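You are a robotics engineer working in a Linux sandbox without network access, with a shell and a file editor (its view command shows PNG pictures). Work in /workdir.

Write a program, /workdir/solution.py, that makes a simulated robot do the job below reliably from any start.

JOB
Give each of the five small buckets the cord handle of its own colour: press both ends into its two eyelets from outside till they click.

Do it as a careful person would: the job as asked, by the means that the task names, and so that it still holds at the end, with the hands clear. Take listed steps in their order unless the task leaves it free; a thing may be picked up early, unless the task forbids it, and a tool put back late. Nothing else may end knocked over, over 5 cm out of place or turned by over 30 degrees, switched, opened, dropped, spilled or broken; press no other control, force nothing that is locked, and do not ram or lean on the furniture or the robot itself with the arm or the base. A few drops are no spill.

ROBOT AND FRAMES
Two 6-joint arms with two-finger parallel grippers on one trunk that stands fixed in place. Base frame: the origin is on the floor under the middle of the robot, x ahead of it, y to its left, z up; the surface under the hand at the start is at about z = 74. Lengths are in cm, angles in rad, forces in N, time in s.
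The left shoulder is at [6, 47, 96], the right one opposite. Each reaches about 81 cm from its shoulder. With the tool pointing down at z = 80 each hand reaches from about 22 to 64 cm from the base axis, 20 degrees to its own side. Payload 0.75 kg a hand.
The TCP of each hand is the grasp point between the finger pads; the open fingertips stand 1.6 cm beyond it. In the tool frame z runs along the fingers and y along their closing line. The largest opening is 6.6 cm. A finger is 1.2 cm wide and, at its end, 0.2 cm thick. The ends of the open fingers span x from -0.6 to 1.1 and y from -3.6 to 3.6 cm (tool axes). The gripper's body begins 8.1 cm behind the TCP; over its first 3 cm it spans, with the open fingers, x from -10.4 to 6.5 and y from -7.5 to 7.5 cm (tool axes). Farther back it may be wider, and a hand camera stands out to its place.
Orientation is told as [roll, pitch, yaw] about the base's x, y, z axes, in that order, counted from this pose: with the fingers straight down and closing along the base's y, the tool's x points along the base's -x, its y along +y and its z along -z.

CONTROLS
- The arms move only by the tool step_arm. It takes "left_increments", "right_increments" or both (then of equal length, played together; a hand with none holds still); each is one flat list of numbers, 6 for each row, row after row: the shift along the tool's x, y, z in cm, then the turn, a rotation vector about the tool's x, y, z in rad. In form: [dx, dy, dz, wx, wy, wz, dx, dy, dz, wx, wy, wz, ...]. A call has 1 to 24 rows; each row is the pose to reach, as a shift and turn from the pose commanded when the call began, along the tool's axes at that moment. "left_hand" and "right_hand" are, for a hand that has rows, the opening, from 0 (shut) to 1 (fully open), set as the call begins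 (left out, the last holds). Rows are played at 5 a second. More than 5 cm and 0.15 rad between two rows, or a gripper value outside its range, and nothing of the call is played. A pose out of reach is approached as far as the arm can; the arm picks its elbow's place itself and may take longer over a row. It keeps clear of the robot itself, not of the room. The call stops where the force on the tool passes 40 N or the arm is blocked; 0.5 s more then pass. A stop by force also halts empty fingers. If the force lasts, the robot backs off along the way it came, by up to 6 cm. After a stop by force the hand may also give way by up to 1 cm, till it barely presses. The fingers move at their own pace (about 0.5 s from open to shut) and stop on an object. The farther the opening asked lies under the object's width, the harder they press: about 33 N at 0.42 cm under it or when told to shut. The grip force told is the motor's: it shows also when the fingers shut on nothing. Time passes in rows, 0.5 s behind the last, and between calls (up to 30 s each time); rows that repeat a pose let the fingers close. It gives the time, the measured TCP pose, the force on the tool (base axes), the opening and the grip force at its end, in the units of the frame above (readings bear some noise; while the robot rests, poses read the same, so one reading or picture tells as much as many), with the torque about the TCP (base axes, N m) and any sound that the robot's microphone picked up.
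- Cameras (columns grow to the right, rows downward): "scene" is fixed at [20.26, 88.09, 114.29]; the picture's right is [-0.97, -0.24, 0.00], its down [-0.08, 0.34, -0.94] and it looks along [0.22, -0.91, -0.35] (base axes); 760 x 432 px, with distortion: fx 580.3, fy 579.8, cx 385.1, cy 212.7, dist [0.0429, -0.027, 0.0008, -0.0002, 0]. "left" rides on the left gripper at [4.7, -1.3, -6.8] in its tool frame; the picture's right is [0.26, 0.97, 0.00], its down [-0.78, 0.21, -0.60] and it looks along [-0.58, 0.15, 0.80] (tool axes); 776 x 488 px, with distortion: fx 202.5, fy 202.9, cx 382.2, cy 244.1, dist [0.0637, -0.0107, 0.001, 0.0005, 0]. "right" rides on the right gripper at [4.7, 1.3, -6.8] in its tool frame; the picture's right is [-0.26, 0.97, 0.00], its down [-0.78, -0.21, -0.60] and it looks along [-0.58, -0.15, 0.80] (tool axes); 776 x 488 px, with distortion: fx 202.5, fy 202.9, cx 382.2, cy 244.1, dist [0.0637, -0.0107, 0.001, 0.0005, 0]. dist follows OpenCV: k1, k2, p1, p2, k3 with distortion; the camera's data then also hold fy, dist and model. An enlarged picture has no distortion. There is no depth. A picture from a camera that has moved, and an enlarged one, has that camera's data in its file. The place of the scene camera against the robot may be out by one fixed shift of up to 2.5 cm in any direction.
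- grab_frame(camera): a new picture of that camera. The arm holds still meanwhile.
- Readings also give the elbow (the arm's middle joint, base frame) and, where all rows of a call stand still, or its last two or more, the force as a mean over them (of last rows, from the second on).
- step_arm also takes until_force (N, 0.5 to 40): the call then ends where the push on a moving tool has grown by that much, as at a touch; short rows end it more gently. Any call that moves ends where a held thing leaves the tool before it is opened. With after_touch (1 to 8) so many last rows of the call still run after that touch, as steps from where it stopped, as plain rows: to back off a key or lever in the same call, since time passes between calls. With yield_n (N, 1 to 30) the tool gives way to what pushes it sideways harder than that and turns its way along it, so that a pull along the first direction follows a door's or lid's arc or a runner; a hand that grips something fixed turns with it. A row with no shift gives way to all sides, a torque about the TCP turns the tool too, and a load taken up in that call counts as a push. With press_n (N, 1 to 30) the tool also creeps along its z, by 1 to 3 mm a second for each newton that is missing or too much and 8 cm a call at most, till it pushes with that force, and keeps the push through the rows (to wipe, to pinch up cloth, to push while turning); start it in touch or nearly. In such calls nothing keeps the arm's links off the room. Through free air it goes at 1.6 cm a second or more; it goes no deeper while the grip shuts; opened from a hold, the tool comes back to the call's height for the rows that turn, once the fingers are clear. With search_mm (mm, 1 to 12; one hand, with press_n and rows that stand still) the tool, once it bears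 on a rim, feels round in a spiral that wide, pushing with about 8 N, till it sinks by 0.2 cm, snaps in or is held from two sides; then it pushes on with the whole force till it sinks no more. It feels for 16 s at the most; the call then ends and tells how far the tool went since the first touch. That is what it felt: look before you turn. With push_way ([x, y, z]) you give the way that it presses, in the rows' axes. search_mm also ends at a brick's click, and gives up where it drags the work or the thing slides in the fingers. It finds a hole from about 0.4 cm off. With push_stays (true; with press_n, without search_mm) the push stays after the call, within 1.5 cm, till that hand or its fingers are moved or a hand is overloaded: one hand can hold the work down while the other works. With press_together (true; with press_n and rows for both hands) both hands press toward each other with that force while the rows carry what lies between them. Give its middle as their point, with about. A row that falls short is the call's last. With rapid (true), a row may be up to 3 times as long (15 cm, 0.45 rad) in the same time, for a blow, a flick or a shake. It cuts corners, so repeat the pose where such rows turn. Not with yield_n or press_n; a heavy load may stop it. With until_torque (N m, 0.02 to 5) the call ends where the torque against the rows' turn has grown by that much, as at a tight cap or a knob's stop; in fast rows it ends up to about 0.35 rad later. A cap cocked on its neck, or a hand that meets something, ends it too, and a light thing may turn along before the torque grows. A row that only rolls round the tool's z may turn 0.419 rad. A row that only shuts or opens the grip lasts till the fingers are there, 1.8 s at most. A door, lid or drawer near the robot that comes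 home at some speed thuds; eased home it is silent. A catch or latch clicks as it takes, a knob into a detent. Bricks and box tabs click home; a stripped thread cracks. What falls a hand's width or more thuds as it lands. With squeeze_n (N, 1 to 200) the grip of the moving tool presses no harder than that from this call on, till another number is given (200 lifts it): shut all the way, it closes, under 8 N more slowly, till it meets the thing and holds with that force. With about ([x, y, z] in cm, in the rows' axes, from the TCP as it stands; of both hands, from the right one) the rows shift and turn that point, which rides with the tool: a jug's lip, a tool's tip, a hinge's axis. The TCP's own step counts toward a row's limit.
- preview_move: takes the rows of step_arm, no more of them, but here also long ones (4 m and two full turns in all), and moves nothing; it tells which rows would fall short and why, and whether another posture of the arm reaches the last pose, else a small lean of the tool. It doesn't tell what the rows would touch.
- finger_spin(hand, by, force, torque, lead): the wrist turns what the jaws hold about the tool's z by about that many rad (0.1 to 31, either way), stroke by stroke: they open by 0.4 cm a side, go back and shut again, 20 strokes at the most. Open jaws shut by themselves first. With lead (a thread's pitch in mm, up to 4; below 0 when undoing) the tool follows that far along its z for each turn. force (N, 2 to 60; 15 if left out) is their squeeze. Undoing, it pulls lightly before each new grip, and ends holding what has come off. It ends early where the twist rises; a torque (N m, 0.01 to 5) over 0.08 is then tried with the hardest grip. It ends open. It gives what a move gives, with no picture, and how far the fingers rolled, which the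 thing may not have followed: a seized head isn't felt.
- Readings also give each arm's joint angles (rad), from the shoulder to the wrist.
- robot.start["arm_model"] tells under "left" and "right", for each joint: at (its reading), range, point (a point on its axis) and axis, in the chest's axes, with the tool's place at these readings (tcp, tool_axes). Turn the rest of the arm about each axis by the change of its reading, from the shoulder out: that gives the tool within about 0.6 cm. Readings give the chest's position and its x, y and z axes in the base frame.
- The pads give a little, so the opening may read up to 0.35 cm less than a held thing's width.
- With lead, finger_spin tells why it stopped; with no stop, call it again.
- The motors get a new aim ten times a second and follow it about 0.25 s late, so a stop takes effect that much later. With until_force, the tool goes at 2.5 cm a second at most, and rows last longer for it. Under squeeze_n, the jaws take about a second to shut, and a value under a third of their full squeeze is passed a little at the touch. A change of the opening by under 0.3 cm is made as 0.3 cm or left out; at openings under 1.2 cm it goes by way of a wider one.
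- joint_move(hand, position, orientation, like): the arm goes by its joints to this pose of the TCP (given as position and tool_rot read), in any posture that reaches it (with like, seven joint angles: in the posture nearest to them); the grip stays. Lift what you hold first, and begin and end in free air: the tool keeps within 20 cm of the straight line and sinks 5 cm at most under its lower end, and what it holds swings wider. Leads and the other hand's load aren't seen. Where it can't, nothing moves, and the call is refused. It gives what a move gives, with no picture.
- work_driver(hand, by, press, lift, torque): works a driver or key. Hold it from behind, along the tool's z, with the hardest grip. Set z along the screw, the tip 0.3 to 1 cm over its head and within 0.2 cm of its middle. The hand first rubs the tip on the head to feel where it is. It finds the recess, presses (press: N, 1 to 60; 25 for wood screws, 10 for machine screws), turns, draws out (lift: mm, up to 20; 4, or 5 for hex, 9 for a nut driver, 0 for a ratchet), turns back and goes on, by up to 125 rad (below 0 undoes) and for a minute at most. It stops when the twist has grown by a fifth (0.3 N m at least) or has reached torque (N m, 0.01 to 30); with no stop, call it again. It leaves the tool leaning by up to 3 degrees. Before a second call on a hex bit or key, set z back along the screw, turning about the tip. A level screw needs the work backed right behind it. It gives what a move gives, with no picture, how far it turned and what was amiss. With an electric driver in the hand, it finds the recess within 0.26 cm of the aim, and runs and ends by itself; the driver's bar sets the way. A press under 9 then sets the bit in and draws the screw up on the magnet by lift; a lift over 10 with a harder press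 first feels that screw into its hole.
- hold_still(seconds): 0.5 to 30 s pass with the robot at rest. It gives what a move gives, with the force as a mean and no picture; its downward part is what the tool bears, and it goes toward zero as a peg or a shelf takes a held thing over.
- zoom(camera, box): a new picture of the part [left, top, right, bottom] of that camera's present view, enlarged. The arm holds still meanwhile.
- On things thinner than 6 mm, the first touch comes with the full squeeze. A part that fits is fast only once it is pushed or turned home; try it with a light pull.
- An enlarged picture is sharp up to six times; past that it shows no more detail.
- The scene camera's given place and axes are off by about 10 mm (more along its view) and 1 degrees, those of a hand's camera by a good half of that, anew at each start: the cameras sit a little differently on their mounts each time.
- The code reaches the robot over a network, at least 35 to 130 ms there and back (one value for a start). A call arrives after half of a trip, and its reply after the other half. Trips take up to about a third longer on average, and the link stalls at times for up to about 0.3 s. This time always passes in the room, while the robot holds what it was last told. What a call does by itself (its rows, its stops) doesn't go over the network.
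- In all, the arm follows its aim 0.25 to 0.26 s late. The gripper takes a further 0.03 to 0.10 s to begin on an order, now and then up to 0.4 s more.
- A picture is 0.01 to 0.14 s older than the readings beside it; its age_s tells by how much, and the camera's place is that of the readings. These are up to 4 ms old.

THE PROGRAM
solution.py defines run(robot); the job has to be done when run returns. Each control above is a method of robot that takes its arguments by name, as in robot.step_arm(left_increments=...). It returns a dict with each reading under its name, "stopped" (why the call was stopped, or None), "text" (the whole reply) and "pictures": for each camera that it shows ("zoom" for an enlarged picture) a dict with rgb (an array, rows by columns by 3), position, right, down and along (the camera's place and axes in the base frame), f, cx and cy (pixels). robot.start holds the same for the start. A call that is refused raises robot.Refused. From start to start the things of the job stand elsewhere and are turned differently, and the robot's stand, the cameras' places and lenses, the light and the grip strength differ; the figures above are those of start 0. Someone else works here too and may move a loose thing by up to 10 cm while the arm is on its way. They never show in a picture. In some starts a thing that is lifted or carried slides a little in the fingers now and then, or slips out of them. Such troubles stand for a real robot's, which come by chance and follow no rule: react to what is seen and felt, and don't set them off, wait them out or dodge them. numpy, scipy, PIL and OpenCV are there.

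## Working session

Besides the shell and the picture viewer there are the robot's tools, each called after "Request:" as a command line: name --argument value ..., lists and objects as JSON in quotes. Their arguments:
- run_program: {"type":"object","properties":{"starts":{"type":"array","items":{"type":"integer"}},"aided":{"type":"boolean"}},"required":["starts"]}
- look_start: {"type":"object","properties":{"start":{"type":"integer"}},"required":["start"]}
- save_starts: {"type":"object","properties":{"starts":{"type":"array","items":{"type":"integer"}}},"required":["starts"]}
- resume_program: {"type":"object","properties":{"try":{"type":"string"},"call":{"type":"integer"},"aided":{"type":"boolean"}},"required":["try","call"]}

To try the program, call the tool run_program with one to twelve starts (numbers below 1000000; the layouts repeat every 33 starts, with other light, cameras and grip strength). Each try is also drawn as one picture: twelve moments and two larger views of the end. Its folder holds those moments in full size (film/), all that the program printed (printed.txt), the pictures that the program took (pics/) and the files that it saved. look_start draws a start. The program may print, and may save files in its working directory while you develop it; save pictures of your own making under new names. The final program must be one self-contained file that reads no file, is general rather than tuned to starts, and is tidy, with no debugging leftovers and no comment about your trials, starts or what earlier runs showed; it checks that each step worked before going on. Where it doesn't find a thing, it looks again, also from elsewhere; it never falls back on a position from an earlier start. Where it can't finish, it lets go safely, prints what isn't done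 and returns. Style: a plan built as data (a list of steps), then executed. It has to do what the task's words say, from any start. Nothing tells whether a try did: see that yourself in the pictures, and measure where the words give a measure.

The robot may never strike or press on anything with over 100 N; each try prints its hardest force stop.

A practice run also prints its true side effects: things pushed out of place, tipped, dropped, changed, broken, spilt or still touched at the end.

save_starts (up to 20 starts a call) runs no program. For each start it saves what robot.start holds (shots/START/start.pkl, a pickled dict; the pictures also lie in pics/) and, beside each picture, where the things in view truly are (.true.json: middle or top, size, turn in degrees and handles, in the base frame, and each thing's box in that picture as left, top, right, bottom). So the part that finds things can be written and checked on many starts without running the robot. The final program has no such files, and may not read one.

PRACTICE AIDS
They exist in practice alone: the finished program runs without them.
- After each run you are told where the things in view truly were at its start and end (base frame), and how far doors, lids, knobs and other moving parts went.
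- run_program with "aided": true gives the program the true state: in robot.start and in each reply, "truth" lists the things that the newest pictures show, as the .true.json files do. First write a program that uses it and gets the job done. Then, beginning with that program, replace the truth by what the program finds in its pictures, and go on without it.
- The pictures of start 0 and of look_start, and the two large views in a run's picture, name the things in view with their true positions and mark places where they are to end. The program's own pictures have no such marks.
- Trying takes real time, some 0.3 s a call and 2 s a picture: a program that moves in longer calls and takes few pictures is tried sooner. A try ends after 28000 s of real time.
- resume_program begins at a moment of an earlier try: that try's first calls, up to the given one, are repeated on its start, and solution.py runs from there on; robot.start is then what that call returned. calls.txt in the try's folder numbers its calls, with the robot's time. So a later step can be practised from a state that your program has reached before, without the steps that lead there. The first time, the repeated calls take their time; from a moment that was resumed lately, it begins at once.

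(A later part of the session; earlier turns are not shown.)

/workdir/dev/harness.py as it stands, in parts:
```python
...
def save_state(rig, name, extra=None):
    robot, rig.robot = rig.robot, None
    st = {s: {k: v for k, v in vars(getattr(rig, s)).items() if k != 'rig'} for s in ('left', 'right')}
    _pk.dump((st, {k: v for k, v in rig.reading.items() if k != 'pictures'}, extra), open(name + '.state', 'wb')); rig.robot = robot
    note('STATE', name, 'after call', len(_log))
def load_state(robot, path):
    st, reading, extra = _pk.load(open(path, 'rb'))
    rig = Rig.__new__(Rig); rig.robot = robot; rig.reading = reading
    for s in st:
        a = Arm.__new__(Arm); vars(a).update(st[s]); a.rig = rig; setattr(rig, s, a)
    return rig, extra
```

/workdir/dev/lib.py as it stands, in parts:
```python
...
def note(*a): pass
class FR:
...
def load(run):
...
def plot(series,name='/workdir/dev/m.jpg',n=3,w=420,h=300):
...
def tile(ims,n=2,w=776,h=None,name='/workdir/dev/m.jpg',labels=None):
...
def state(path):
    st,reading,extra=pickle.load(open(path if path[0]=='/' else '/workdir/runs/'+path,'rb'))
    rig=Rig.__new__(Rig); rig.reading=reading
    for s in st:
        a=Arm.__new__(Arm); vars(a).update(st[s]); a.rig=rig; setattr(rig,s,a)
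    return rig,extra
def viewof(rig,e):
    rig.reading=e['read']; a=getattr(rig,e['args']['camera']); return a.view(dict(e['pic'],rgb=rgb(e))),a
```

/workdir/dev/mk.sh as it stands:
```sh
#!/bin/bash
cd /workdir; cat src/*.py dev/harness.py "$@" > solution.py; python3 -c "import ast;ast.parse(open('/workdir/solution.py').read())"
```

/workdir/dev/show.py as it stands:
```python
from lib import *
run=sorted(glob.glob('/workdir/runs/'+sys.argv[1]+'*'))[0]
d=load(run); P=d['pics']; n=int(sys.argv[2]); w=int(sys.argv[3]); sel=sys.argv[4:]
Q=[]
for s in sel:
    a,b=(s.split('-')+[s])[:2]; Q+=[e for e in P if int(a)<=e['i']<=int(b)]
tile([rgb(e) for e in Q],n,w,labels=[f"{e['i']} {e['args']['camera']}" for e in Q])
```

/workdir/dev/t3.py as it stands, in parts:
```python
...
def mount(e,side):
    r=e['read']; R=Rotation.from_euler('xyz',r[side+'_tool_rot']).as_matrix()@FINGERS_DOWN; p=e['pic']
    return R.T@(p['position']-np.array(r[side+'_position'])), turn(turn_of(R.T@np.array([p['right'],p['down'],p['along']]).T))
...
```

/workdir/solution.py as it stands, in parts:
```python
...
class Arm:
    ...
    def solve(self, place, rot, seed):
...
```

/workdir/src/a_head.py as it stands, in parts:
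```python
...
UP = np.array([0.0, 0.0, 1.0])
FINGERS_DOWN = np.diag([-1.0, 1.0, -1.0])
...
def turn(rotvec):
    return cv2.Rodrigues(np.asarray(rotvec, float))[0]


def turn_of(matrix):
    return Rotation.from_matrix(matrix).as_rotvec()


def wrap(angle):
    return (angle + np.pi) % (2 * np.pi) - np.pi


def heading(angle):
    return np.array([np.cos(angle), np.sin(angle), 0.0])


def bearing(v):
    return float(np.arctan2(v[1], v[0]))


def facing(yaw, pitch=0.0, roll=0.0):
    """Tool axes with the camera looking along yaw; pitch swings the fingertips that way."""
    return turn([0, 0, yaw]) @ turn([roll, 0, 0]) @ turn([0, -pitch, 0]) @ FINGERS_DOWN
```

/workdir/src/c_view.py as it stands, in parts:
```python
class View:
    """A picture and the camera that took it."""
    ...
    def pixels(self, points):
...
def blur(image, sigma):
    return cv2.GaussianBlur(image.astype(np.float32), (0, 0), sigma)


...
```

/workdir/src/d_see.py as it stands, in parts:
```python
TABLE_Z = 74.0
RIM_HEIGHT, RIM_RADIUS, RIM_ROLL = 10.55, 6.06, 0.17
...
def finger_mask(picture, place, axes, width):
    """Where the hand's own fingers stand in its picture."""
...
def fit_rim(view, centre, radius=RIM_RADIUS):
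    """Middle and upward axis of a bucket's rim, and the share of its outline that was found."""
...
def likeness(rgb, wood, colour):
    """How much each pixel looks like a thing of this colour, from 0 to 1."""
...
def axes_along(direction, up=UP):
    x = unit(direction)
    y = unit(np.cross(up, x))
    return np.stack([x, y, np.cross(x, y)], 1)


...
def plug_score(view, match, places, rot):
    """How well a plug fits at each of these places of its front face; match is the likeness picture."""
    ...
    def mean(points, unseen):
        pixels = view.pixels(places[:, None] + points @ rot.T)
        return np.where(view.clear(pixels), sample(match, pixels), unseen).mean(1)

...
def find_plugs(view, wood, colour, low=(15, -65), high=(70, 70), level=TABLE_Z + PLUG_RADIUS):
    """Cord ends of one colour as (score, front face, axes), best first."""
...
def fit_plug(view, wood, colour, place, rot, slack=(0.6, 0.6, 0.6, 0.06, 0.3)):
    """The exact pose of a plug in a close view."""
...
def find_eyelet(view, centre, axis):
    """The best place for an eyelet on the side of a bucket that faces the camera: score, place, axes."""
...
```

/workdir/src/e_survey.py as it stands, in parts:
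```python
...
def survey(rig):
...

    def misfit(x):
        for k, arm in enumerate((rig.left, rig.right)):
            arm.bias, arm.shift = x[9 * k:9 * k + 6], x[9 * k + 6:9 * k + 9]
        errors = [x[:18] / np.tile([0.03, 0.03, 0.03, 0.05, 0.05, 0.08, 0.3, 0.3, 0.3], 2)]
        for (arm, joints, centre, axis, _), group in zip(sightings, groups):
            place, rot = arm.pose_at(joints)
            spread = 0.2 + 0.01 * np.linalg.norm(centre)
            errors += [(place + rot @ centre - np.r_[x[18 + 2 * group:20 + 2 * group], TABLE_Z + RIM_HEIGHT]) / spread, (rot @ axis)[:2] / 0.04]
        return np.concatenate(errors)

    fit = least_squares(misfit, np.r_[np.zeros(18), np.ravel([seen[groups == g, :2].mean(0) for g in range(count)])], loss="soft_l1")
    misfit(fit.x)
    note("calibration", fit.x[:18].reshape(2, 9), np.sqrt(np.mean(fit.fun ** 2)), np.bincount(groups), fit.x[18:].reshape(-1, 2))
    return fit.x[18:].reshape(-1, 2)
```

View /workdir/dev/m.jpg

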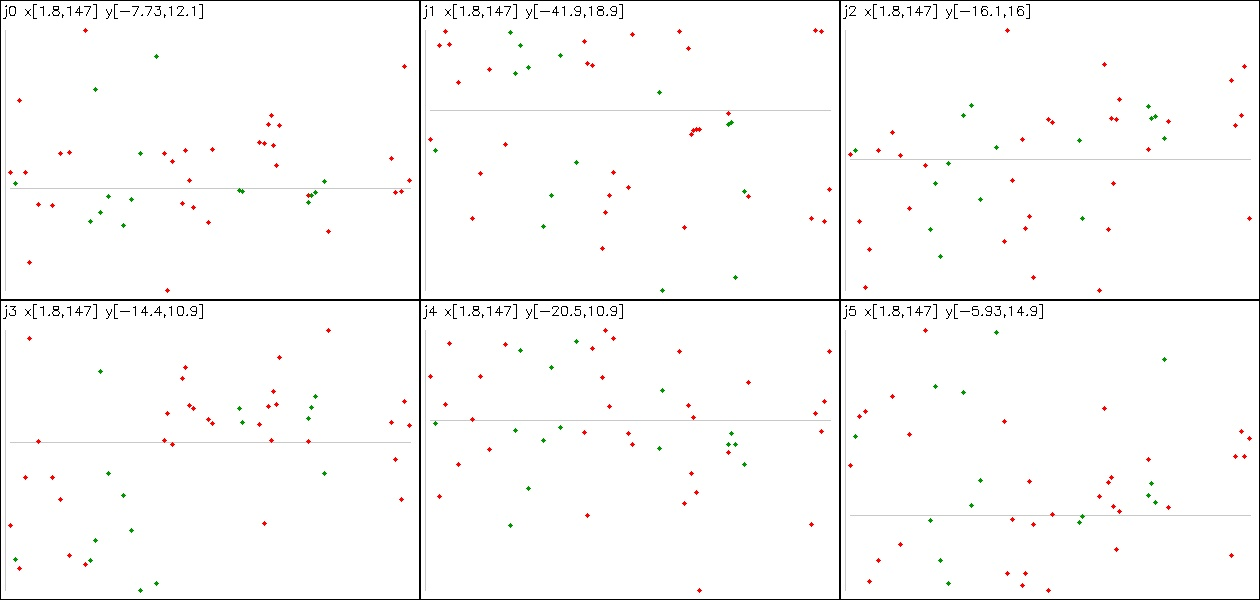

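```bash
cd /workdir; cat > src/b_arm.py <<'E'


class Trouble(Exception):
    """A step did not work out."""


class Arm:
    """One arm with its hand camera. Poses are true ones: the readings, corrected by `bias`."""

    JOINTS = [0, 1, 3, 4, 5, 6]
    WIDE = 6.6
    GIVE = np.array([6.6, 3.0, 2.8, 12.8, 6.1, 15.0]) / 1e5

    def __init__(self, rig, side):
        self.rig, self.side = rig, side
        self.sign = 1 if side == "left" else -1
        model = rig.reading["arm_model"][side]
        at, points = np.array(model["at"])[self.JOINTS], np.array(model["point"])[self.JOINTS]
        links = np.diff(np.vstack([points[[1, 2, 4]], model["tcp"]]), axis=0)
        self.limits = np.array(model["range"])[self.JOINTS]
        self.shoulder = points[1] + rig.reading["chest position"]
        self.lengths = np.linalg.norm(links, axis=1)
        self.crook = np.arctan2(links[0] @ heading(-self.sign * at[0]), links[0, 2]) - at[1]
        self.bias = np.zeros(6)
        self.aim = self.told
        self.lag = np.array([[-2.5, -28, -5, -1, -1, -1], [2.5, 12, 6, 1, 1, 1]]) / 1000
        picture, (place, rot) = rig.reading["pictures"][side], self.told
        self.mount = (rot.T @ (picture["position"] - place),
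                      turn(turn_of(rot.T @ np.array([picture[name] for name in ("right", "down", "along")]).T)))
        self.lens = picture

    def read(self, name):
        return np.array(self.rig.reading[f"{self.side}_{name}"], float)

    @property
    def width(self):
        return float(self.read("grip_width"))

    @property
    def told(self):
        return self.read("position"), Rotation.from_euler("xyz", self.read("tool_rot")).as_matrix() @ FINGERS_DOWN

    @property
    def joints(self):
        coarse = self.read("joint angles")[self.JOINTS]
        fine = self.inverse(*self.told)
        return coarse if fine is None else fine

    @property
    def pose(self):
        return self.pose_at(self.joints)

    def pose_at(self, joints):
        return self.chain(joints + self.bias)[:2]

    def chain(self, joints):
        """Place and axes of the tool, and a point on each joint's axis with that axis."""
        spin = -self.sign * UP
        waist = turn(spin * joints[0])
        forearm = waist @ turn([0, joints[1] + joints[2], 0]) @ turn(spin * joints[3])
        rot = forearm @ turn([0, joints[4], 0]) @ turn(spin * joints[5])
        elbow = self.shoulder + waist @ turn([0, joints[1] + self.crook, 0])[:, 2] * self.lengths[0]
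        wrist = elbow + forearm[:, 2] * self.lengths[1]
        return (wrist + rot[:, 2] * self.lengths[2], rot, np.array([self.shoulder, self.shoulder, elbow, wrist, wrist, wrist]),
                np.array([spin, waist[:, 1], waist[:, 1], forearm @ spin, forearm[:, 1], rot @ spin]))

    def inverse(self, place, rot):
        upper, lower, hand = self.lengths
        wrist = place - hand * rot[:, 2] - self.shoulder
        span = np.linalg.norm(wrist)
        if not 12 < span < upper + lower:
            return None
        slope = np.arccos(wrist[2] / span)
        first = slope - np.arccos((upper ** 2 + span ** 2 - lower ** 2) / (2 * upper * span)) - self.crook
        second = slope + np.arccos((lower ** 2 + span ** 2 - upper ** 2) / (2 * lower * span))
        rest = turn([0, -second, 0]) @ turn([0, 0, -bearing(wrist)]) @ rot
        return np.array([-self.sign * bearing(wrist), first, second - first, -self.sign * bearing(rest[:, 2]),
                         np.arccos(np.clip(rest[2, 2], -1, 1)), -self.sign * np.arctan2(rest[2, 1], -rest[2, 0])])

    def posture(self, place, rot, margin=0.03):
        """The joint readings that bring the tool to a pose, or None where it is out of reach."""
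        joints = self.inverse(np.asarray(place, float), rot)
        if joints is None:
            return None
        joints = joints - self.bias
        low, high = self.limits[:, 0] + [0, 0, self.crook + 0.1 + 2 * margin, 0, 0, 0], self.limits[:, 1]
        return joints if ((joints > low + margin) & (joints < high - margin)).all() and joints[4] > 0.15 + margin else None

    def jacobian(self, point=np.zeros(3)):
        place, rot, points, axes = self.chain(self.joints + self.bias)
        return np.vstack([np.cross(axes, place + rot @ point - points).T, axes.T])

    def route(self, order, count):
        """Poses on a straight line to the given joint angles; the tool turns as the joints would."""
        start = self.inverse(*self.aim)
        start = self.joints if start is None else start
        way, poses = self.chain(order)[0] - self.aim[0], []
        for part in np.arange(1, count + 1) / count:
            place, rot = self.chain(start + part * (order - start))[:2]
            straight = self.aim[0] + part * way
            poses.append((place if self.inverse(straight, rot) is None else straight, rot))
        return poses

    def rows_needed(self, order, pace):
        poses = [self.aim] + self.route(order, 12)
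        steps = [max(np.linalg.norm(b[0] - a[0]) / pace, np.linalg.norm(turn_of(a[1].T @ b[1])) / 0.135) for a, b in zip(poses, poses[1:])]
        return max(1, int(np.ceil(12 * max(steps))))

    def go(self, place, rot=None, opening=None, pace=4.0, **options):
        return self.rig.go({self: (place, self.pose[1] if rot is None else rot)}, opening, pace, **options)

    def grip(self, opening, **options):
        return self.rig.play({self: [self.aim]}, opening, **options)

    def view(self, picture):
        place, rot = self.pose
        return View(picture, place + rot @ self.mount[0], rot @ self.mount[1], finger_mask(picture, *self.mount, self.width))

    def picture(self):
        return self.rig.robot.grab_frame(camera=self.side)["pictures"][self.side]

    def look(self):
        return self.view(self.picture())

    def peer(self, point, span):
        """An enlarged view that is about `span` cm high at a point."""
        place, rot = self.pose
        lens = View(self.lens, place + rot @ self.mount[0], rot @ self.mount[1])
        depth = max((point - lens.place) @ lens.axes[:, 2], 3.0)
        half = np.clip(span * lens.focal[0] / depth / lens.size[1], 1 / 5.5, 0.9) * lens.size / 2
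        middle = np.clip(lens.pixels(point), half, lens.size - half)
        box = [int(round(v)) for v in np.r_[middle - half, middle + half]]
        return self.view(self.rig.robot.zoom(camera=self.side, box=box)["pictures"]["zoom"])


class Rig:
    """Both arms. Its moves take a dict from arm to goal, and play the arms together."""

    def __init__(self, robot):
        self.robot, self.reading = robot, robot.start
        self.left, self.right = Arm(self, "left"), Arm(self, "right")

    def play(self, routes, opening=None, **options):
        count = max(len(poses) for poses in routes.values())
        for first in range(0, count, 24):
            for arm, poses in routes.items():
                place, rot = arm.aim
                part = poses[first:first + 24]
                options[f"{arm.side}_increments"] = [float(v) for p, r in part for v in np.r_[rot.T @ (p - place), turn_of(rot.T @ r)]]
                if opening is not None:
                    options[f"{arm.side}_hand"] = opening / arm.WIDE
            self.reading = self.robot.step_arm(**options)
            for arm, poses in routes.items():
                arm.aim = poses[first:first + 24][-1]
            if self.reading.get("heard"):
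                note("HEARD", self.reading["heard"])
            if self.reading["stopped"]:
                note("STOPPED", self.reading["stopped"])
                for arm in (self.left, self.right):
                    arm.aim = arm.told
                return False
        return True

    def command(self, orders, opening=None, pace=4.0, least=1, **options):
        count = max(least, *(arm.rows_needed(order, pace) for arm, order in orders.items()))
        return self.play({arm: arm.route(order, count) for arm, order in orders.items()}, opening, **options)

    def drive(self, goals, opening=None, pace=4.0, **options):
        """Goes to the given joint readings, leading each joint by the lag that its friction has shown."""
        forward = {arm: np.clip((goal - arm.joints) / 0.002, -1, 1) / 2 + 0.5 for arm, goal in goals.items()}
        arrived = self.command({arm: goal + arm.lag[0] + forward[arm] * (arm.lag[1] - arm.lag[0]) for arm, goal in goals.items()},
                               opening, pace, **options)
        for arm, goal in goals.items():
            if arrived and np.linalg.norm(arm.read("contact_force")) < 9:
                arm.lag += 0.3 * np.clip(goal - arm.joints, -0.015, 0.015) * (np.abs(forward[arm] - 0.5) > 0.25)
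        return arrived

    def go(self, poses, opening=None, pace=4.0, **options):
        goals = {arm: arm.posture(*pose) for arm, pose in poses.items()}
        for arm, goal in goals.items():
            if goal is None:
                raise Trouble(f"the {arm.side} hand cannot reach {np.round(poses[arm][0], 1)}")
        arrived = self.drive(goals, opening, pace, **options)
        for arm in poses: note("go", arm.side, np.round(poses[arm][0], 1), "err", (arm.pose[0] - poses[arm][0]).round(2), "F", arm.read("contact_force"), "w", arm.width)
        return arrived

    def nudge(self, targets, within=0.07, tries=5):
        """Brings a point of each tool to a near place, sparing the shoulder, whose friction is the largest."""
        for _ in range(tries):
            goals = {}
            for arm, (point, place) in targets.items():
                miss = place - arm.pose[0] - arm.pose[1] @ point
                note("nudge", arm.side, miss.round(2))
                if np.linalg.norm(miss) > within:
                    jac = arm.jacobian(point) * [1, 0, 1, 1, 1, 1]
                    goals[arm] = arm.joints + np.linalg.solve(jac.T @ jac + 0.1 * np.eye(6), jac[:3].T @ miss)
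            if not goals:
                break
            self.drive(goals)
E
python3 - <<'E'
s=open('/workdir/src/e_survey.py').read()
a=s.index("    def misfit(x):")
s=s[:a]+'''    def misfit(x):
        rig.left.bias, rig.right.bias = x[:6], x[6:12]
        errors = [x[:12] / np.tile([0.03, 0.03, 0.03, 0.05, 0.05, 0.08], 2)]
        for (arm, joints, centre, axis, _), group in zip(sightings, groups):
            place, rot = arm.pose_at(joints)
            spread = 0.2 + 0.01 * np.linalg.norm(centre)
            errors += [(place + rot @ centre - np.r_[x[12 + 2 * group:14 + 2 * group], TABLE_Z + RIM_HEIGHT]) / spread, (rot @ axis)[:2] / 0.04]
        return np.concatenate(errors)

    fit = least_squares(misfit, np.r_[np.zeros(12), np.ravel([seen[groups == g, :2].mean(0) for g in range(count)])], loss="soft_l1")
    misfit(fit.x)
    note("calibration", fit.x[:12].reshape(2, 6), np.sqrt(np.mean(fit.fun ** 2)), np.bincount(groups), fit.x[12:].reshape(-1, 2))
    return fit.x[12:].reshape(-1, 2)
'''
open('/workdir/src/e_survey.py','w').write(s)
E
cd dev; python3 - <<'E'
from lib import *
import time
s=pickle.load(open(f'/workdir/shots/0/start.pkl','rb')); rig=Rig(FR(s))
for e in load('009_start0')['log'][:32:6]:
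    if e['call']=='step_arm':
        rig.reading=e
        for a in (rig.left,rig.right): print((a.joints-a.read('joint angles')[a.JOINTS]).round(4),(a.pose[0]-a.told[0]).round(4),a.lengths,a.crook)
t=time.time()
for _ in range(1000): a.posture([40,0,90],facing(0))
print(time.time()-t)
print(rig.left.posture([33,22,124],facing(-1.57,.9)))
for y in (8,22): 
  for yaw in (1.57,2.,.6): print(rig.right.posture([33,y,93],facing(yaw,np.pi/2-.3)@turn([0,0,np.pi])))
E
```

```text
[-0.001  0.     0.001 -0.001 -0.001  0.001] [0. 0. 0.] [30.587 30.    19.971] 0.19580172576606167
[-0.001 -0.001  0.001 -0.001  0.     0.002] [-0. -0.  0.] [30.58  30.003 19.981] 0.19585539406171776
[-0.    -0.002  0.002 -0.001 -0.002  0.002] [0. 0. 0.] [30.587 30.    19.971] 0.19580172576606167
[ 0.    -0.001  0.     0.001 -0.001  0.001] [-0.  0.  0.] [30.58  30.003 19.981] 0.19585539406171776
[ 0.001 -0.001  0.002  0.    -0.001 -0.001] [0. 0. 0.] [30.587 30.    19.971] 0.19580172576606167
[ 0.001 -0.001  0.001  0.    -0.     0.003] [-0.  0. -0.] [30.58  30.003 19.981] 0.19585539406171776
0.10775995254516602
[ 0.334 -0.189  1.426  0.834  1.532 -1.104]
[0.927 0.585 1.663 1.98  0.675 0.845]
[0.823 0.767 1.31  1.479 1.089 1.147]
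[ 1.322  0.604  1.627 -1.886  0.727 -0.904]
[1.075 0.972 0.906 1.511 0.472 1.48 ]
None
[ 1.38   1.127  0.597 -1.298  0.773 -1.659]
```

```bash
cd /workdir/dev; python3 - <<'E'
from lib import *
s=pickle.load(open(f'/workdir/shots/0/start.pkl','rb')); rig=Rig(FR(s))
st,reading,extra=pickle.load(open('/workdir/runs/009_start0/s1.state','rb'))
for k in st:
    a=getattr(rig,k); n={x:y for x,y in vars(a).items() if x!='rig'}
    for x in ('mount','bias','aim','lag','wood'): n[x]=st[k][x]
    st[k]=n
pickle.dump((st,reading,extra),open('/workdir/runs/009_start0/s1b.state','wb'))
E
cd ..; cat > dev/e4.py <<'E'
def _main(robot):
    rig,B=load_state(robot,'/workdir/runs/009_start0/s1b.state'); L,R=rig.left,rig.right
    b=np.r_[B[np.argmin(np.linalg.norm(B-[51.5,3],axis=1))],84.55]
    R.go(b+[-12,0,10],facing(0,.3)); v=R.peer(b,18); b,ax,sh=fit_rim(v,b); sc,e,Q=find_eyelet(v,b,UP); note('bucket',b,ax,sh,sc,bearing(Q[:,0]))
    eye=bearing(Q[:,0]); ang=eye-.8; rot=facing(ang-np.pi/2,0.45,-.12); note(rot[:,2]@heading(ang)); g=b+5.8*heading(ang)-[0,0,1.0]
    R.go(g+[0,0,4],rot,3.0); v=R.look(); b2,ax,sh=fit_rim(v,b); note('again',b2,ax,sh); g=b2+5.8*heading(ang)-[0,0,1.0]
    R.go(g,rot); R.grip(0); note(R.width); R.peer(g,6)
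    p,r=R.pose; Z=turn([0,0,wrap(-np.pi/2-eye)]); c=np.array([40.5,6.5,b2[2]])
    R.go(p+[0,0,2],r); R.go(p+[-8,0,2],r); R.go(c+Z@(p-b2)+[0,0,2],Z@r); v=R.look(); note('carried',fit_rim(v,c+[0,0,2]))
    R.go(c+Z@(p-b2),Z@r); R.grip(3); R.go(c+Z@(p-b2)+[0,0,6],Z@r); R.go([33,-20,100],facing(1.57),6.6)
    # plug
    p=np.array([35,21,74.65]); rot=facing(1.4,.25)
    L.go(p+[0,0,16],rot); L.go(p+[0,0,4.5]+1*heading(1.4),rot,2.8); v=L.peer(p,6)
    F=find_plugs(v,L.wood,'orange',p[:2]-3,p[:2]+3); q,Q,n=fit_plug(v,L.wood,'orange',*F[0][1:]); note('plug',q,Q[:,0],n)
    rot=facing(bearing(Q[:,0]),0.25); mid=q-.9*Q[:,0]
    L.go(mid-2.4*rot[:,2],rot); v=L.peer(q,4); q,Q,n=fit_plug(v,L.wood,'orange',q,Q); note('plug',q,Q[:,0],n); mid=q-.9*Q[:,0]
    L.go(mid-1.1*rot[:,2],rot); v=L.peer(q,4); q,Q,n=fit_plug(v,L.wood,'orange',q,Q); p,r=L.pose; note('plug',q,Q[:,0],n,'in hand',r.T@(q-p),r.T@Q[:,0])
    L.grip(0); note(L.width,L.read('gripper_force')); L.peer(q,4); held=r.T@(q-p)
    L.go(mid+[0,0,20],rot); L.go([34,20,126],facing(-1.57,.8)); robot.grab_frame(camera='scene')
    h=np.array([34,21,93.]); rot=facing(1.9-np.pi,.25-np.pi/2)
    R.go(h-14*heading(1.9)+[0,0,5],rot); R.look()
    save_state(rig,'s2',(c,held))
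    for k in range(6): R.peer(h,16)
    robot.hold_still(seconds=8)
    for k in range(3): R.peer(h,16)
    robot.grab_frame(camera='scene')
    save_state(rig,'s3',(c,held))
E
dev/mk.sh dev/e4.py
```

```text
(no output)
```

Request:
resume_program --try "009_start0" --call 32

```text
start 0: the program ran to its end; ended at 108 s after 41 calls; force stops 0; side effects: cord orange b is still touched; picture: runs/019_start0/film.png
truly, at the start (base frame, cm): cord handle middle [31.6, -5.0, 74.3]; cord end middle [29.0, -13.3, 74.6], turned -2.0 degrees; cord end middle [33.6, -13.5, 74.6], turned 178.0 degrees; cord handle middle [32.6, -22.9, 74.3]; cord end middle [27.8, -30.1, 74.6], turned -16.0 degrees; cord end middle [32.3, -31.6, 74.6], turned 160.0 degrees; cord handle middle [31.4, 12.8, 74.3]; cord end middle [30.3, 21.5, 74.6], turned -6.0 degrees; cord end middle [35.0, 20.8, 74.6], turned 169.0 degrees; cord handle middle [30.3, 25.8, 74.3]; cord end middle [27.6, 34.1, 74.6], turned 4.0 degrees; cord end middle [32.4, 34.3, 74.6], turned 179.0 degrees; cord handle middle [36.1, -9.4, 74.3]; cord end middle [31.4, -2.0, 74.6], turned 18.0 degrees; cord end middle [36.1, -0.6, 74.6], turned -166.0 degrees; small bucket middle [51.1, 17.9, 79.4], turned -99.0 degrees
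truly, at the end (base frame, cm): cord handle middle [31.6, -5.0, 74.3]; cord end middle [29.0, -13.3, 74.6], turned -2.0 degrees; cord end middle [33.6, -13.5, 74.6], turned 178.0 degrees; cord handle middle [32.6, -22.9, 74.3]; cord end middle [27.8, -30.1, 74.6], turned -16.0 degrees; cord end middle [32.3, -31.6, 74.6], turned 160.0 degrees; cord handle middle [33.6, 22.0, 111.2]; cord end middle [33.8, 22.1, 95.2], turned -65.0 degrees; cord end middle [33.7, 20.0, 126.4], turned -47.0 degrees; cord handle middle [31.0, 25.8, 74.3]; cord end middle [27.6, 33.9, 74.6], turned 5.0 degrees; cord end middle [32.4, 34.3, 74.6], turned -180.0 degrees; cord handle middle [36.1, -9.4, 74.3]; cord end middle [31.4, -2.0, 74.6], turned 18.0 degrees; cord end middle [36.1, -0.6, 74.6], turned -166.0 degrees; small bucket middle [40.5, 7.3, 79.4], turned 3.0 degrees
```

```bash
cd /workdir; cat runs/019_start0/log.txt; cd dev; python3 show.py 019 5 340 1-200
```

```text
[1] go right [39.5  2.9 94.6] err [-0.26  0.05 -0.51] F [-4.  -7.2 -1.5] w 6.59
[2] bucket [51.565  2.951 84.367] [0.001 0.001 1.   ] 0.9166666666666666 0.9882497787475586 -3.0717794835100207
[2] -0.10779451016955038
[3] go right [47.2  6.8 87.4] err [-0.01 -0.07 -0.36] F [-4.2 -5.8  0.4] w 2.99
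[4] again [51.448  3.177 84.376] [-0.007 -0.002  1.   ] 0.5625
[5] go right [47.1  7.  83.4] err [-0.02 -0.35 -1.16] F [2.3 3.3 1.5] w 2.99
[6] 0.11
[8] go right [47.2  6.8 84.7] err [0.22 0.26 1.11] F [ 2.9  4.6 -1.1] w 0.11
[9] go right [39.2  6.8 84.7] err [ 0.09  0.04 -0.5 ] F [ 3.7  7.1 -1.9] w 0.11
[10] go right [36.6  2.5 84.7] err [ 0.07  0.06 -0.27] F [ 5.1  6.3 -1.8] w 0.11
[11] carried (array([40.46 ,  6.407, 86.492]), array([ 0.016, -0.079,  0.997]), np.float64(0.3541666666666667))
[12] go right [36.6  2.5 82.7] err [-0.05  0.02  0.41] F [1.7 0.9 1.5] w 0.11
[14] go right [36.6  2.5 88.7] err [-0.14 -0.1  -0.19] F [-0.1  1.5 -2.7] w 2.99
[15] go right [ 33 -20 100] err [-0.22  0.12  0.35] F [3.3 3.3 0.2] w 6.59
[16] go left [35.  21.  90.6] err [-0.06 -0.09 -0.15] F [-1.9  2.6 -0.6] w 6.59
[17] go left [35.2 22.  79.2] err [-0.24 -0.06 -0.04] F [ 0.1 -0.1  1.2] w 2.81
[18] plug [34.855 21.793 74.505] [0.136 0.99  0.031] 48
[19] go left [34.7 20.3 76.8] err [-0.21  0.1  -0.09] F [-1.9  2.1  0.2] w 2.81
[20] plug [34.858 21.935 74.438] [0.139 0.99  0.03 ] 47
[21] go left [34.7 20.8 75.5] err [-0.16 -0.22  0.12] F [-1.  -1.8 12.2] w 2.81
[22] plug [34.83  21.876 74.392] [0.138 0.99  0.026] 45 in hand [-1.005 -0.115  1.504] [-0.974 -0.006  0.226]
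[23] 1.12 32.5
[25] go left [34.7 21.  94.4] err [ 0.07 -0.23  0.09] F [ 1.2 -0.7 -2.6] w 1.12
[27] go left [ 34  20 126] err [-0.25  0.41  0.44] F [-0.2 -0.8 -1.8] w 1.12
[29] go right [38.5  7.8 98. ] err [ 0.22 -0.36 -0.29] F [-4.8 -3.8  0.7] w 6.59
[30] STATE s2 after call 30
[41] STATE s3 after call 41
```

View /workdir/dev/m.jpg

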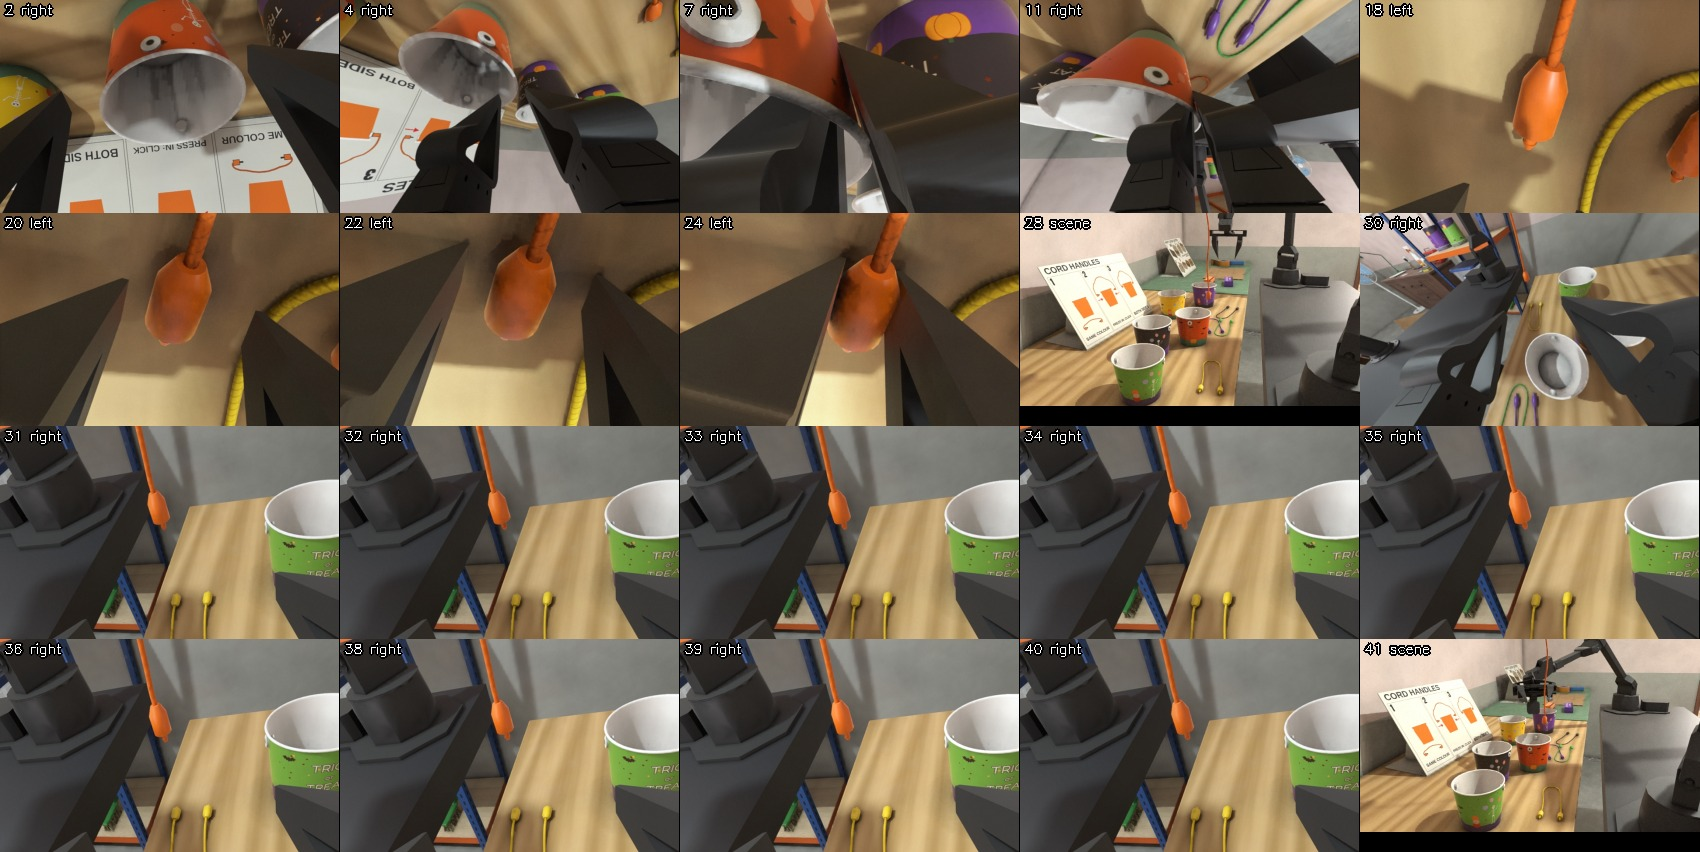

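```bash
cd /workdir/dev; cat > t10.py <<'E'
from lib import *
d=load('019_start0'); rig,ex=state('019_start0/s2.state')
rot=axes_along(-UP,heading(0))
for e in d['pics']:
    if 30<e['i']<41:
        v,a=viewof(rig,e); m=likeness(blur(v.rgb,.7),a.wood,'orange'); P=np.array([33.8,22.1,94.6])+np.mgrid[-2:2:.15,-1:1.1:1,-2:2:.15].reshape(3,-1).T
        s=plug_score(v,m,P,rot); q,Q,n=fit_plug(v,a.wood,'orange',P[s.argmax()],rot,(1,1,1,.2,.2)); print(e['i'],e.get('time_s'),s.max().round(2),q,Q[:,0],n,v.pixels(q))
s=pickle.load(open(f'/workdir/shots/0/start.pkl','rb'))
D=[]
for log in (load('009_start0')['log'][:32]+load('010_start0')['log'][:39]+load('015_start0')['log']+load('018_start0')['log'],load('009_start0')['log'][:32]+load('019_start0')['log']):
  rig=Rig(FR(s))
  for k,e in enumerate(log):
    if e['call']!='step_arm': continue
    q0={a:a.joints for a in (rig.left,rig.right)}; rig.reading=e
    for a in (rig.left,rig.right):
        inc=e['args'].get(a.side+'_increments')
        if inc:
            p,r=a.aim; prev=a.inverse(p+r@inc[-12:-9],r@turn(inc[-9:-6])) if len(inc)>6 else a.inverse(p,r); a.aim=(p+r@inc[-6:-3],r@turn(inc[-3:]))
            q=a.joints; qc=a.inverse(*a.aim); t,_,pts,_=a.chain(q)
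            if qc is not None and np.linalg.norm(a.read('contact_force'))<10: D.append(np.r_[(qc-q)*1000,qc-prev,q-q0[a],np.linalg.norm((.3*pts[2]+.45*pts[3]+.25*t-a.shoulder)[:2]),a.sign])
D=np.array(D)
plot([(f'j{j}',[(D[m,18],D[m,j]) for m in (D[:,6+j]>.002,D[:,6+j]<-.002,abs(D[:,6+j])<=.002)]) for j in range(3)]+[(f'j{j} v',[(np.clip(D[m,6+j],-.1,.1),D[m,j]) for m in (D[:,12+j]>0,D[:,12+j]<=0)]) for j in range(6)])
E
python3 t10.py; sed -n 59,73p ../runs/019_start0/calls.txt | tr '\n' ';'
```

```text
31 None 0.99 [33.326 21.353 93.718] [ 0.04  -0.016 -0.999] 55 [368.934 213.426]
32 None 1.0 [33.383 21.319 93.754] [ 0.039 -0.012 -0.999] 56 [370.059 212.789]
33 None 0.99 [33.388 21.365 93.732] [ 0.038 -0.02  -0.999] 54 [370.748 212.609]
34 None 0.99 [33.416 21.367 93.737] [ 0.046 -0.019 -0.999] 53 [371.532 212.328]
35 None 0.99 [33.418 21.413 93.712] [ 0.047 -0.024 -0.999] 55 [372.13  212.247]
36 None 0.99 [33.444 21.388 93.735] [ 0.042 -0.014 -0.999] 55 [372.527 211.94 ]
38 None 0.99 [33.694 21.658 93.964] [ 0.048 -0.017 -0.999] 54 [377.568 206.757]
39 None 0.99 [33.696 21.667 93.966] [ 0.048 -0.018 -0.999] 54 [377.69  206.541]
40 None 0.99 [33.696 21.673 93.964] [ 0.05  -0.022 -0.998] 54 [377.759 206.5  ]
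59 91.5 s step_arm;60 91.6 s grab_frame;61 97.1 s step_arm;62 97.2 s grab_frame;63 97.4 s zoom;64 97.7 s zoom;65 97.9 s zoom;66 98.1 s zoom;67 98.3 s zoom;68 98.5 s zoom;69 107.2 s hold_still;70 107.4 s zoom;71 107.7 s zoom;72 107.9 s zoom;73 108.1 s grab_frame;
```

View /workdir/dev/m.jpg

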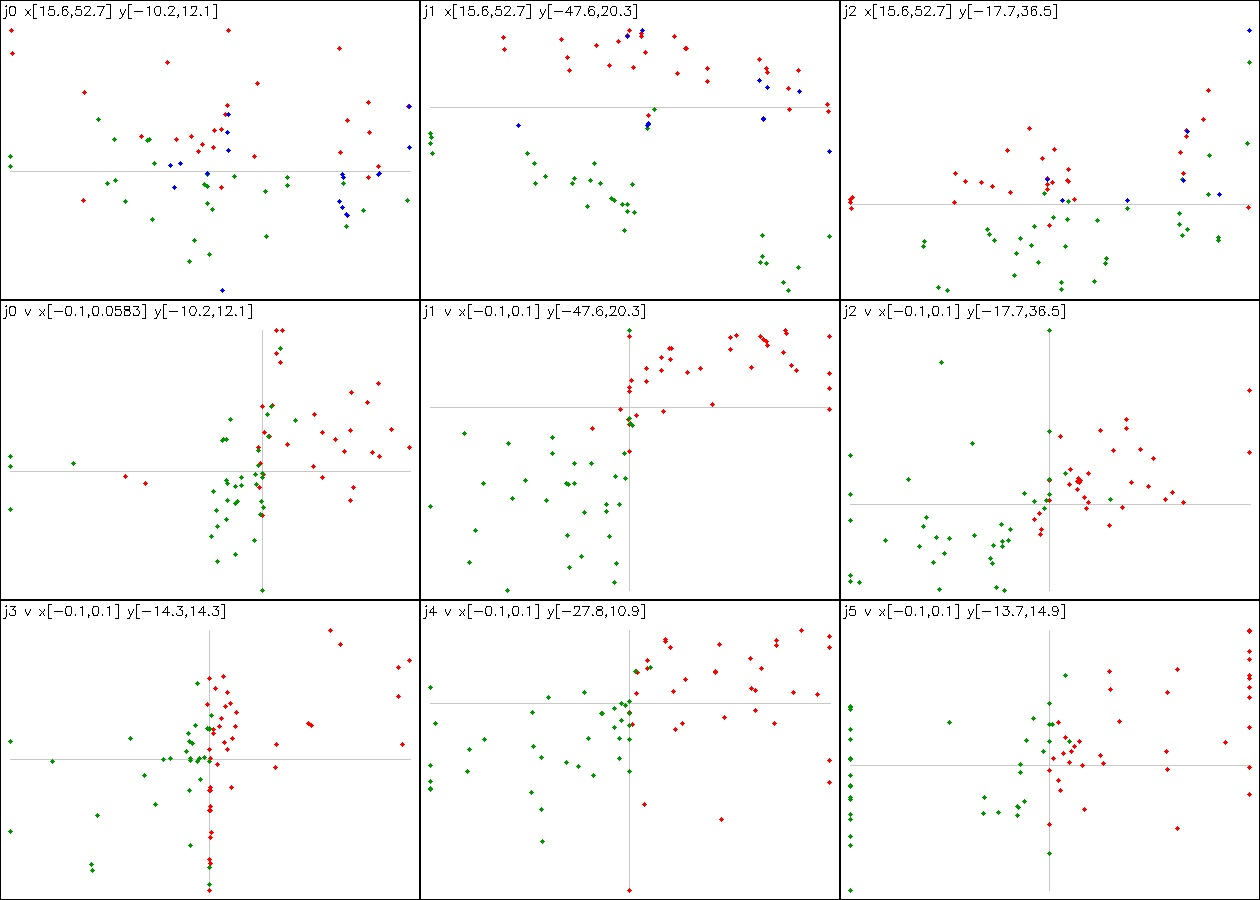

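```bash
cd /workdir; python3 - <<'E'
s=open('src/b_arm.py').read()
s=s.replace("        self.lag = np.array([[-2.5, -28, -5, -1, -1, -1], [2.5, 12, 6, 1, 1, 1]]) / 1000\n","        self.lag = np.array([[-2.5, 0, -7, -1, -5, -2], [2.5, 0, 6, 1, 2, 2]]) / 1000\n")
a=s.index("        forward = {arm"); b=s.index("        return arrived",a)
s=s[:a]+'''        forward = {arm: np.clip((goal - arm.joints) / 0.003, -1, 1) / 2 + 0.5 for arm, goal in goals.items()}
        arrived = self.command({arm: goal + arm.lead(goal, forward[arm]) for arm, goal in goals.items()}, opening, pace, **options)
        for arm, goal in goals.items():
            if arrived and np.linalg.norm(arm.read("contact_force")) < 7:
                arm.lag += 0.2 * np.clip(goal - arm.joints, -0.012, 0.012) * [forward[arm] < 0.25, forward[arm] > 0.75]
'''+s[b:]
s=s.replace("    def route(self, order, count):",'''    def lead(self, joints, forward=0.5):
        """How far the order must lie ahead of each joint; forward is 0 where it turns back and 1 where it turns on."""
        place, _, points, _ = self.chain(joints)
        lever = np.linalg.norm((0.3 * points[2] + 0.45 * points[3] + 0.25 * place - self.shoulder)[:2])
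        back, on = self.lag + np.outer([10 - 1.05 * lever, min(14, 30 - 0.45 * lever)], [0, 0.001, 0, 0, 0, 0])
        return back + forward * (on - back)

    def route(self, order, count):''')
open('src/b_arm.py','w').write(s)
E
cat > dev/e4.py <<'E'
def _main(robot):
    rig,(c,held)=load_state(robot,'/workdir/runs/019_start0/s2.state'); L,R=rig.left,rig.right
    for a in (L,R): a.lag=np.array([[-2.5, 0, -7, -1, -5, -2], [2.5, 0, 6, 1, 2, 2]]) / 1000
    L.go([34,22,126],turn([0,-.8,0])@facing(1.57,.25)); rig.reading=robot.hold_still(seconds=3)
    Q=axes_along(-UP,heading(0)); q=np.array([34,20,94.]); v=R.peer(q,12); m=likeness(blur(v.rgb,.7),R.wood,'orange'); P=q+np.mgrid[-4:4:.15,-2:2.1:2,-4:4:.15].reshape(3,-1).T
    s=plug_score(v,m,P,Q); q,Q,n=fit_plug(v,R.wood,'orange',P[s.argmax()],Q,(1,1,1,.2,.2)); note(s.max(),q,Q[:,0],n)
    rot=facing(1.9-np.pi,.4-np.pi/2); want=np.array([-1.0,0,1.1])
    for d in (4,0):
        R.go(q-rot@(want+[0,0,d]),rot,3.5); v=R.peer(q,4); m=likeness(blur(v.rgb,.7),R.wood,'orange'); P=q+np.mgrid[-1:1:.1,-1:1.1:1,-1:1:.1].reshape(3,-1).T
        q,Q,n=fit_plug(v,R.wood,'orange',P[plug_score(v,m,P,Q).argmax()],Q,(1,1,1,.1,.1)); p,r=R.pose; note(q,n,r.T@(q-p),r.T@Q[:,0])
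    rig.nudge({R:(want,q)},.15,2); v=R.peer(q,4); q,Q,n=fit_plug(v,R.wood,'orange',q,Q,(1,1,1,.1,.1)); p,r=R.pose; note(q,n,r.T@(q-p),r.T@Q[:,0])
    heldR=(r.T@(q-p),r.T@Q[:,0]); R.grip(0); note(R.width); R.peer(q,4); robot.grab_frame(camera='scene')
    rig.go({L:([33,22,110],facing(.8,.3,.3)),R:([33,6,98],facing(-.8,-.2,.2))}); robot.grab_frame(camera='scene')
    rig.go({L:([30,c[1]+10.5,92],facing(0,.3)),R:([30,c[1]-10.5,92],facing(0,.4))}); robot.grab_frame(camera='scene')
    rl,rr=facing(-1.57,.25,.2),facing(1.57,.4,-.55); note(rl[:,2],rr[:,2])
    rig.go({L:([31,c[1]+10.5,86],rl),R:([31,c[1]-10.5,86],rr)}); robot.grab_frame(camera='scene')
    save_state(rig,'s3',(c,held,heldR))
    rig.go({L:([c[0]-.2,c[1]+10.5,84.2],rl),R:([c[0]-.5,c[1]-10,84.2],rr)},pace=1.5); robot.grab_frame(camera='scene'); L.look(); R.look()
    L.peer(c+[0,6,-1.3],5); R.peer(c+[0,-6,-1.3],5)
    save_state(rig,'s4',(c,held,heldR))
E
dev/mk.sh dev/e4.py
```

```text
(no output)
```

Request:
resume_program --try "019_start0" --call 62

```text
start 0: the program ran to its end; ended at 126 s after 26 calls; force stops 0; side effects: cord orange a is still touched; cord orange b is still touched; picture: runs/020_start0/film.png
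truly, at the start (base frame, cm): cord handle middle [31.6, -5.0, 74.3]; cord end middle [29.0, -13.3, 74.6], turned -2.0 degrees; cord end middle [33.6, -13.5, 74.6], turned 178.0 degrees; cord handle middle [32.6, -22.9, 74.3]; cord end middle [27.8, -30.1, 74.6], turned -16.0 degrees; cord end middle [32.3, -31.6, 74.6], turned 160.0 degrees; cord handle middle [31.4, 12.8, 74.3]; cord end middle [30.3, 21.5, 74.6], turned -6.0 degrees; cord end middle [35.0, 20.8, 74.6], turned 169.0 degrees; cord handle middle [30.3, 25.8, 74.3]; cord end middle [27.6, 34.1, 74.6], turned 4.0 degrees; cord end middle [32.4, 34.3, 74.6], turned 179.0 degrees; cord handle middle [36.1, -9.4, 74.3]; cord end middle [31.4, -2.0, 74.6], turned 18.0 degrees; cord end middle [36.1, -0.6, 74.6], turned -166.0 degrees; small bucket middle [51.1, 17.9, 79.4], turned -99.0 degrees
truly, at the end (base frame, cm): cord handle middle [31.6, -5.0, 74.3]; cord end middle [29.0, -13.3, 74.6], turned -2.0 degrees; cord end middle [33.6, -13.5, 74.6], turned 178.0 degrees; cord handle middle [32.6, -22.9, 74.3]; cord end middle [27.8, -30.1, 74.6], turned -16.0 degrees; cord end middle [32.3, -31.6, 74.6], turned 160.0 degrees; cord handle middle [37.8, 6.8, 82.5]; cord end middle [40.7, -3.2, 84.3], turned -38.0 degrees; cord end middle [40.7, 16.8, 83.4], turned -4.0 degrees; cord handle middle [30.5, 25.8, 74.3]; cord end middle [27.6, 34.1, 74.6], turned 4.0 degrees; cord end middle [32.5, 34.3, 74.6], turned -179.0 degrees; cord handle middle [36.1, -9.4, 74.3]; cord end middle [31.4, -2.0, 74.6], turned 18.0 degrees; cord end middle [36.1, -0.6, 74.6], turned -166.0 degrees; small bucket middle [41.2, 7.1, 79.4], turned 2.0 degrees
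```

```bash
cd /workdir; cat runs/020_start0/log.txt; cd dev; python3 show.py 020 4 420 1-200
```

```text
[2] go left [ 34  22 126] err [ 0.08 -0.89 -0.82] F [ 2.9 -3.7  4.3] w 1.12
[4] 0.9998152 [34.533 18.735 93.31 ] [-0.044  0.05  -0.998] 49
[5] go right [35.9 14.7 96.2] err [-0.04  0.03  0.19] F [-5.1 -5.5  0.9] w 3.49
[6] [34.521 18.644 93.194] 44 [-1.335 -0.035  5.11 ] [-0.899 -0.017  0.438]
[7] go right [34.7 18.1 94.5] err [-0.1  -0.1   0.27] F [-4.8 -5.6  0.3] w 3.49
[8] [34.675 18.43  93.264] 38 [-1.253  0.193  1.012] [-0.889 -0.019  0.458]
[8] nudge right [ 0.24 -0.11 -0.2 ]
[9] nudge right [0.1  0.06 0.72]
[11] [34.685 18.575 93.131] 35 [-0.33   0.112  1.072] [-0.881  0.014  0.474]
[12] 1.15
[15] go left [ 33  22 110] err [ 0.04 -0.1   0.  ] F [-0.3  0.9  0.7] w 1.12
[15] go right [33  6 98] err [0.07 0.13 0.25] F [6.  7.6 1.6] w 1.15
[17] go left [30. 17. 92.] err [0.12 0.09 0.21] F [ 2.3 -3.2 -1.1] w 1.12
[17] go right [30. -4. 92.] err [0.04 0.07 0.1 ] F [ 2.4  5.2 -0.2] w 1.15
[18] [ 0.193 -0.247 -0.95 ] [ 0.482  0.389 -0.785]
[19] go left [31. 17. 86.] err [ 0.06 -0.04  0.06] F [-0.2 -1.8  2.3] w 1.12
[19] go right [31. -4. 86.] err [-0.07 -0.06  0.04] F [ 0.5  5.  -2.2] w 1.15
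[20] STATE s3 after call 20
[21] go left [40.3 17.  84.2] err [-0.13  0.05  0.07] F [-1.9  1.8  0. ] w 1.12
[21] go right [40.  -3.5 84.2] err [0.08 0.02 0.24] F [-2.3 -3.1  1.5] w 1.15
[26] STATE s4 after call 26
```

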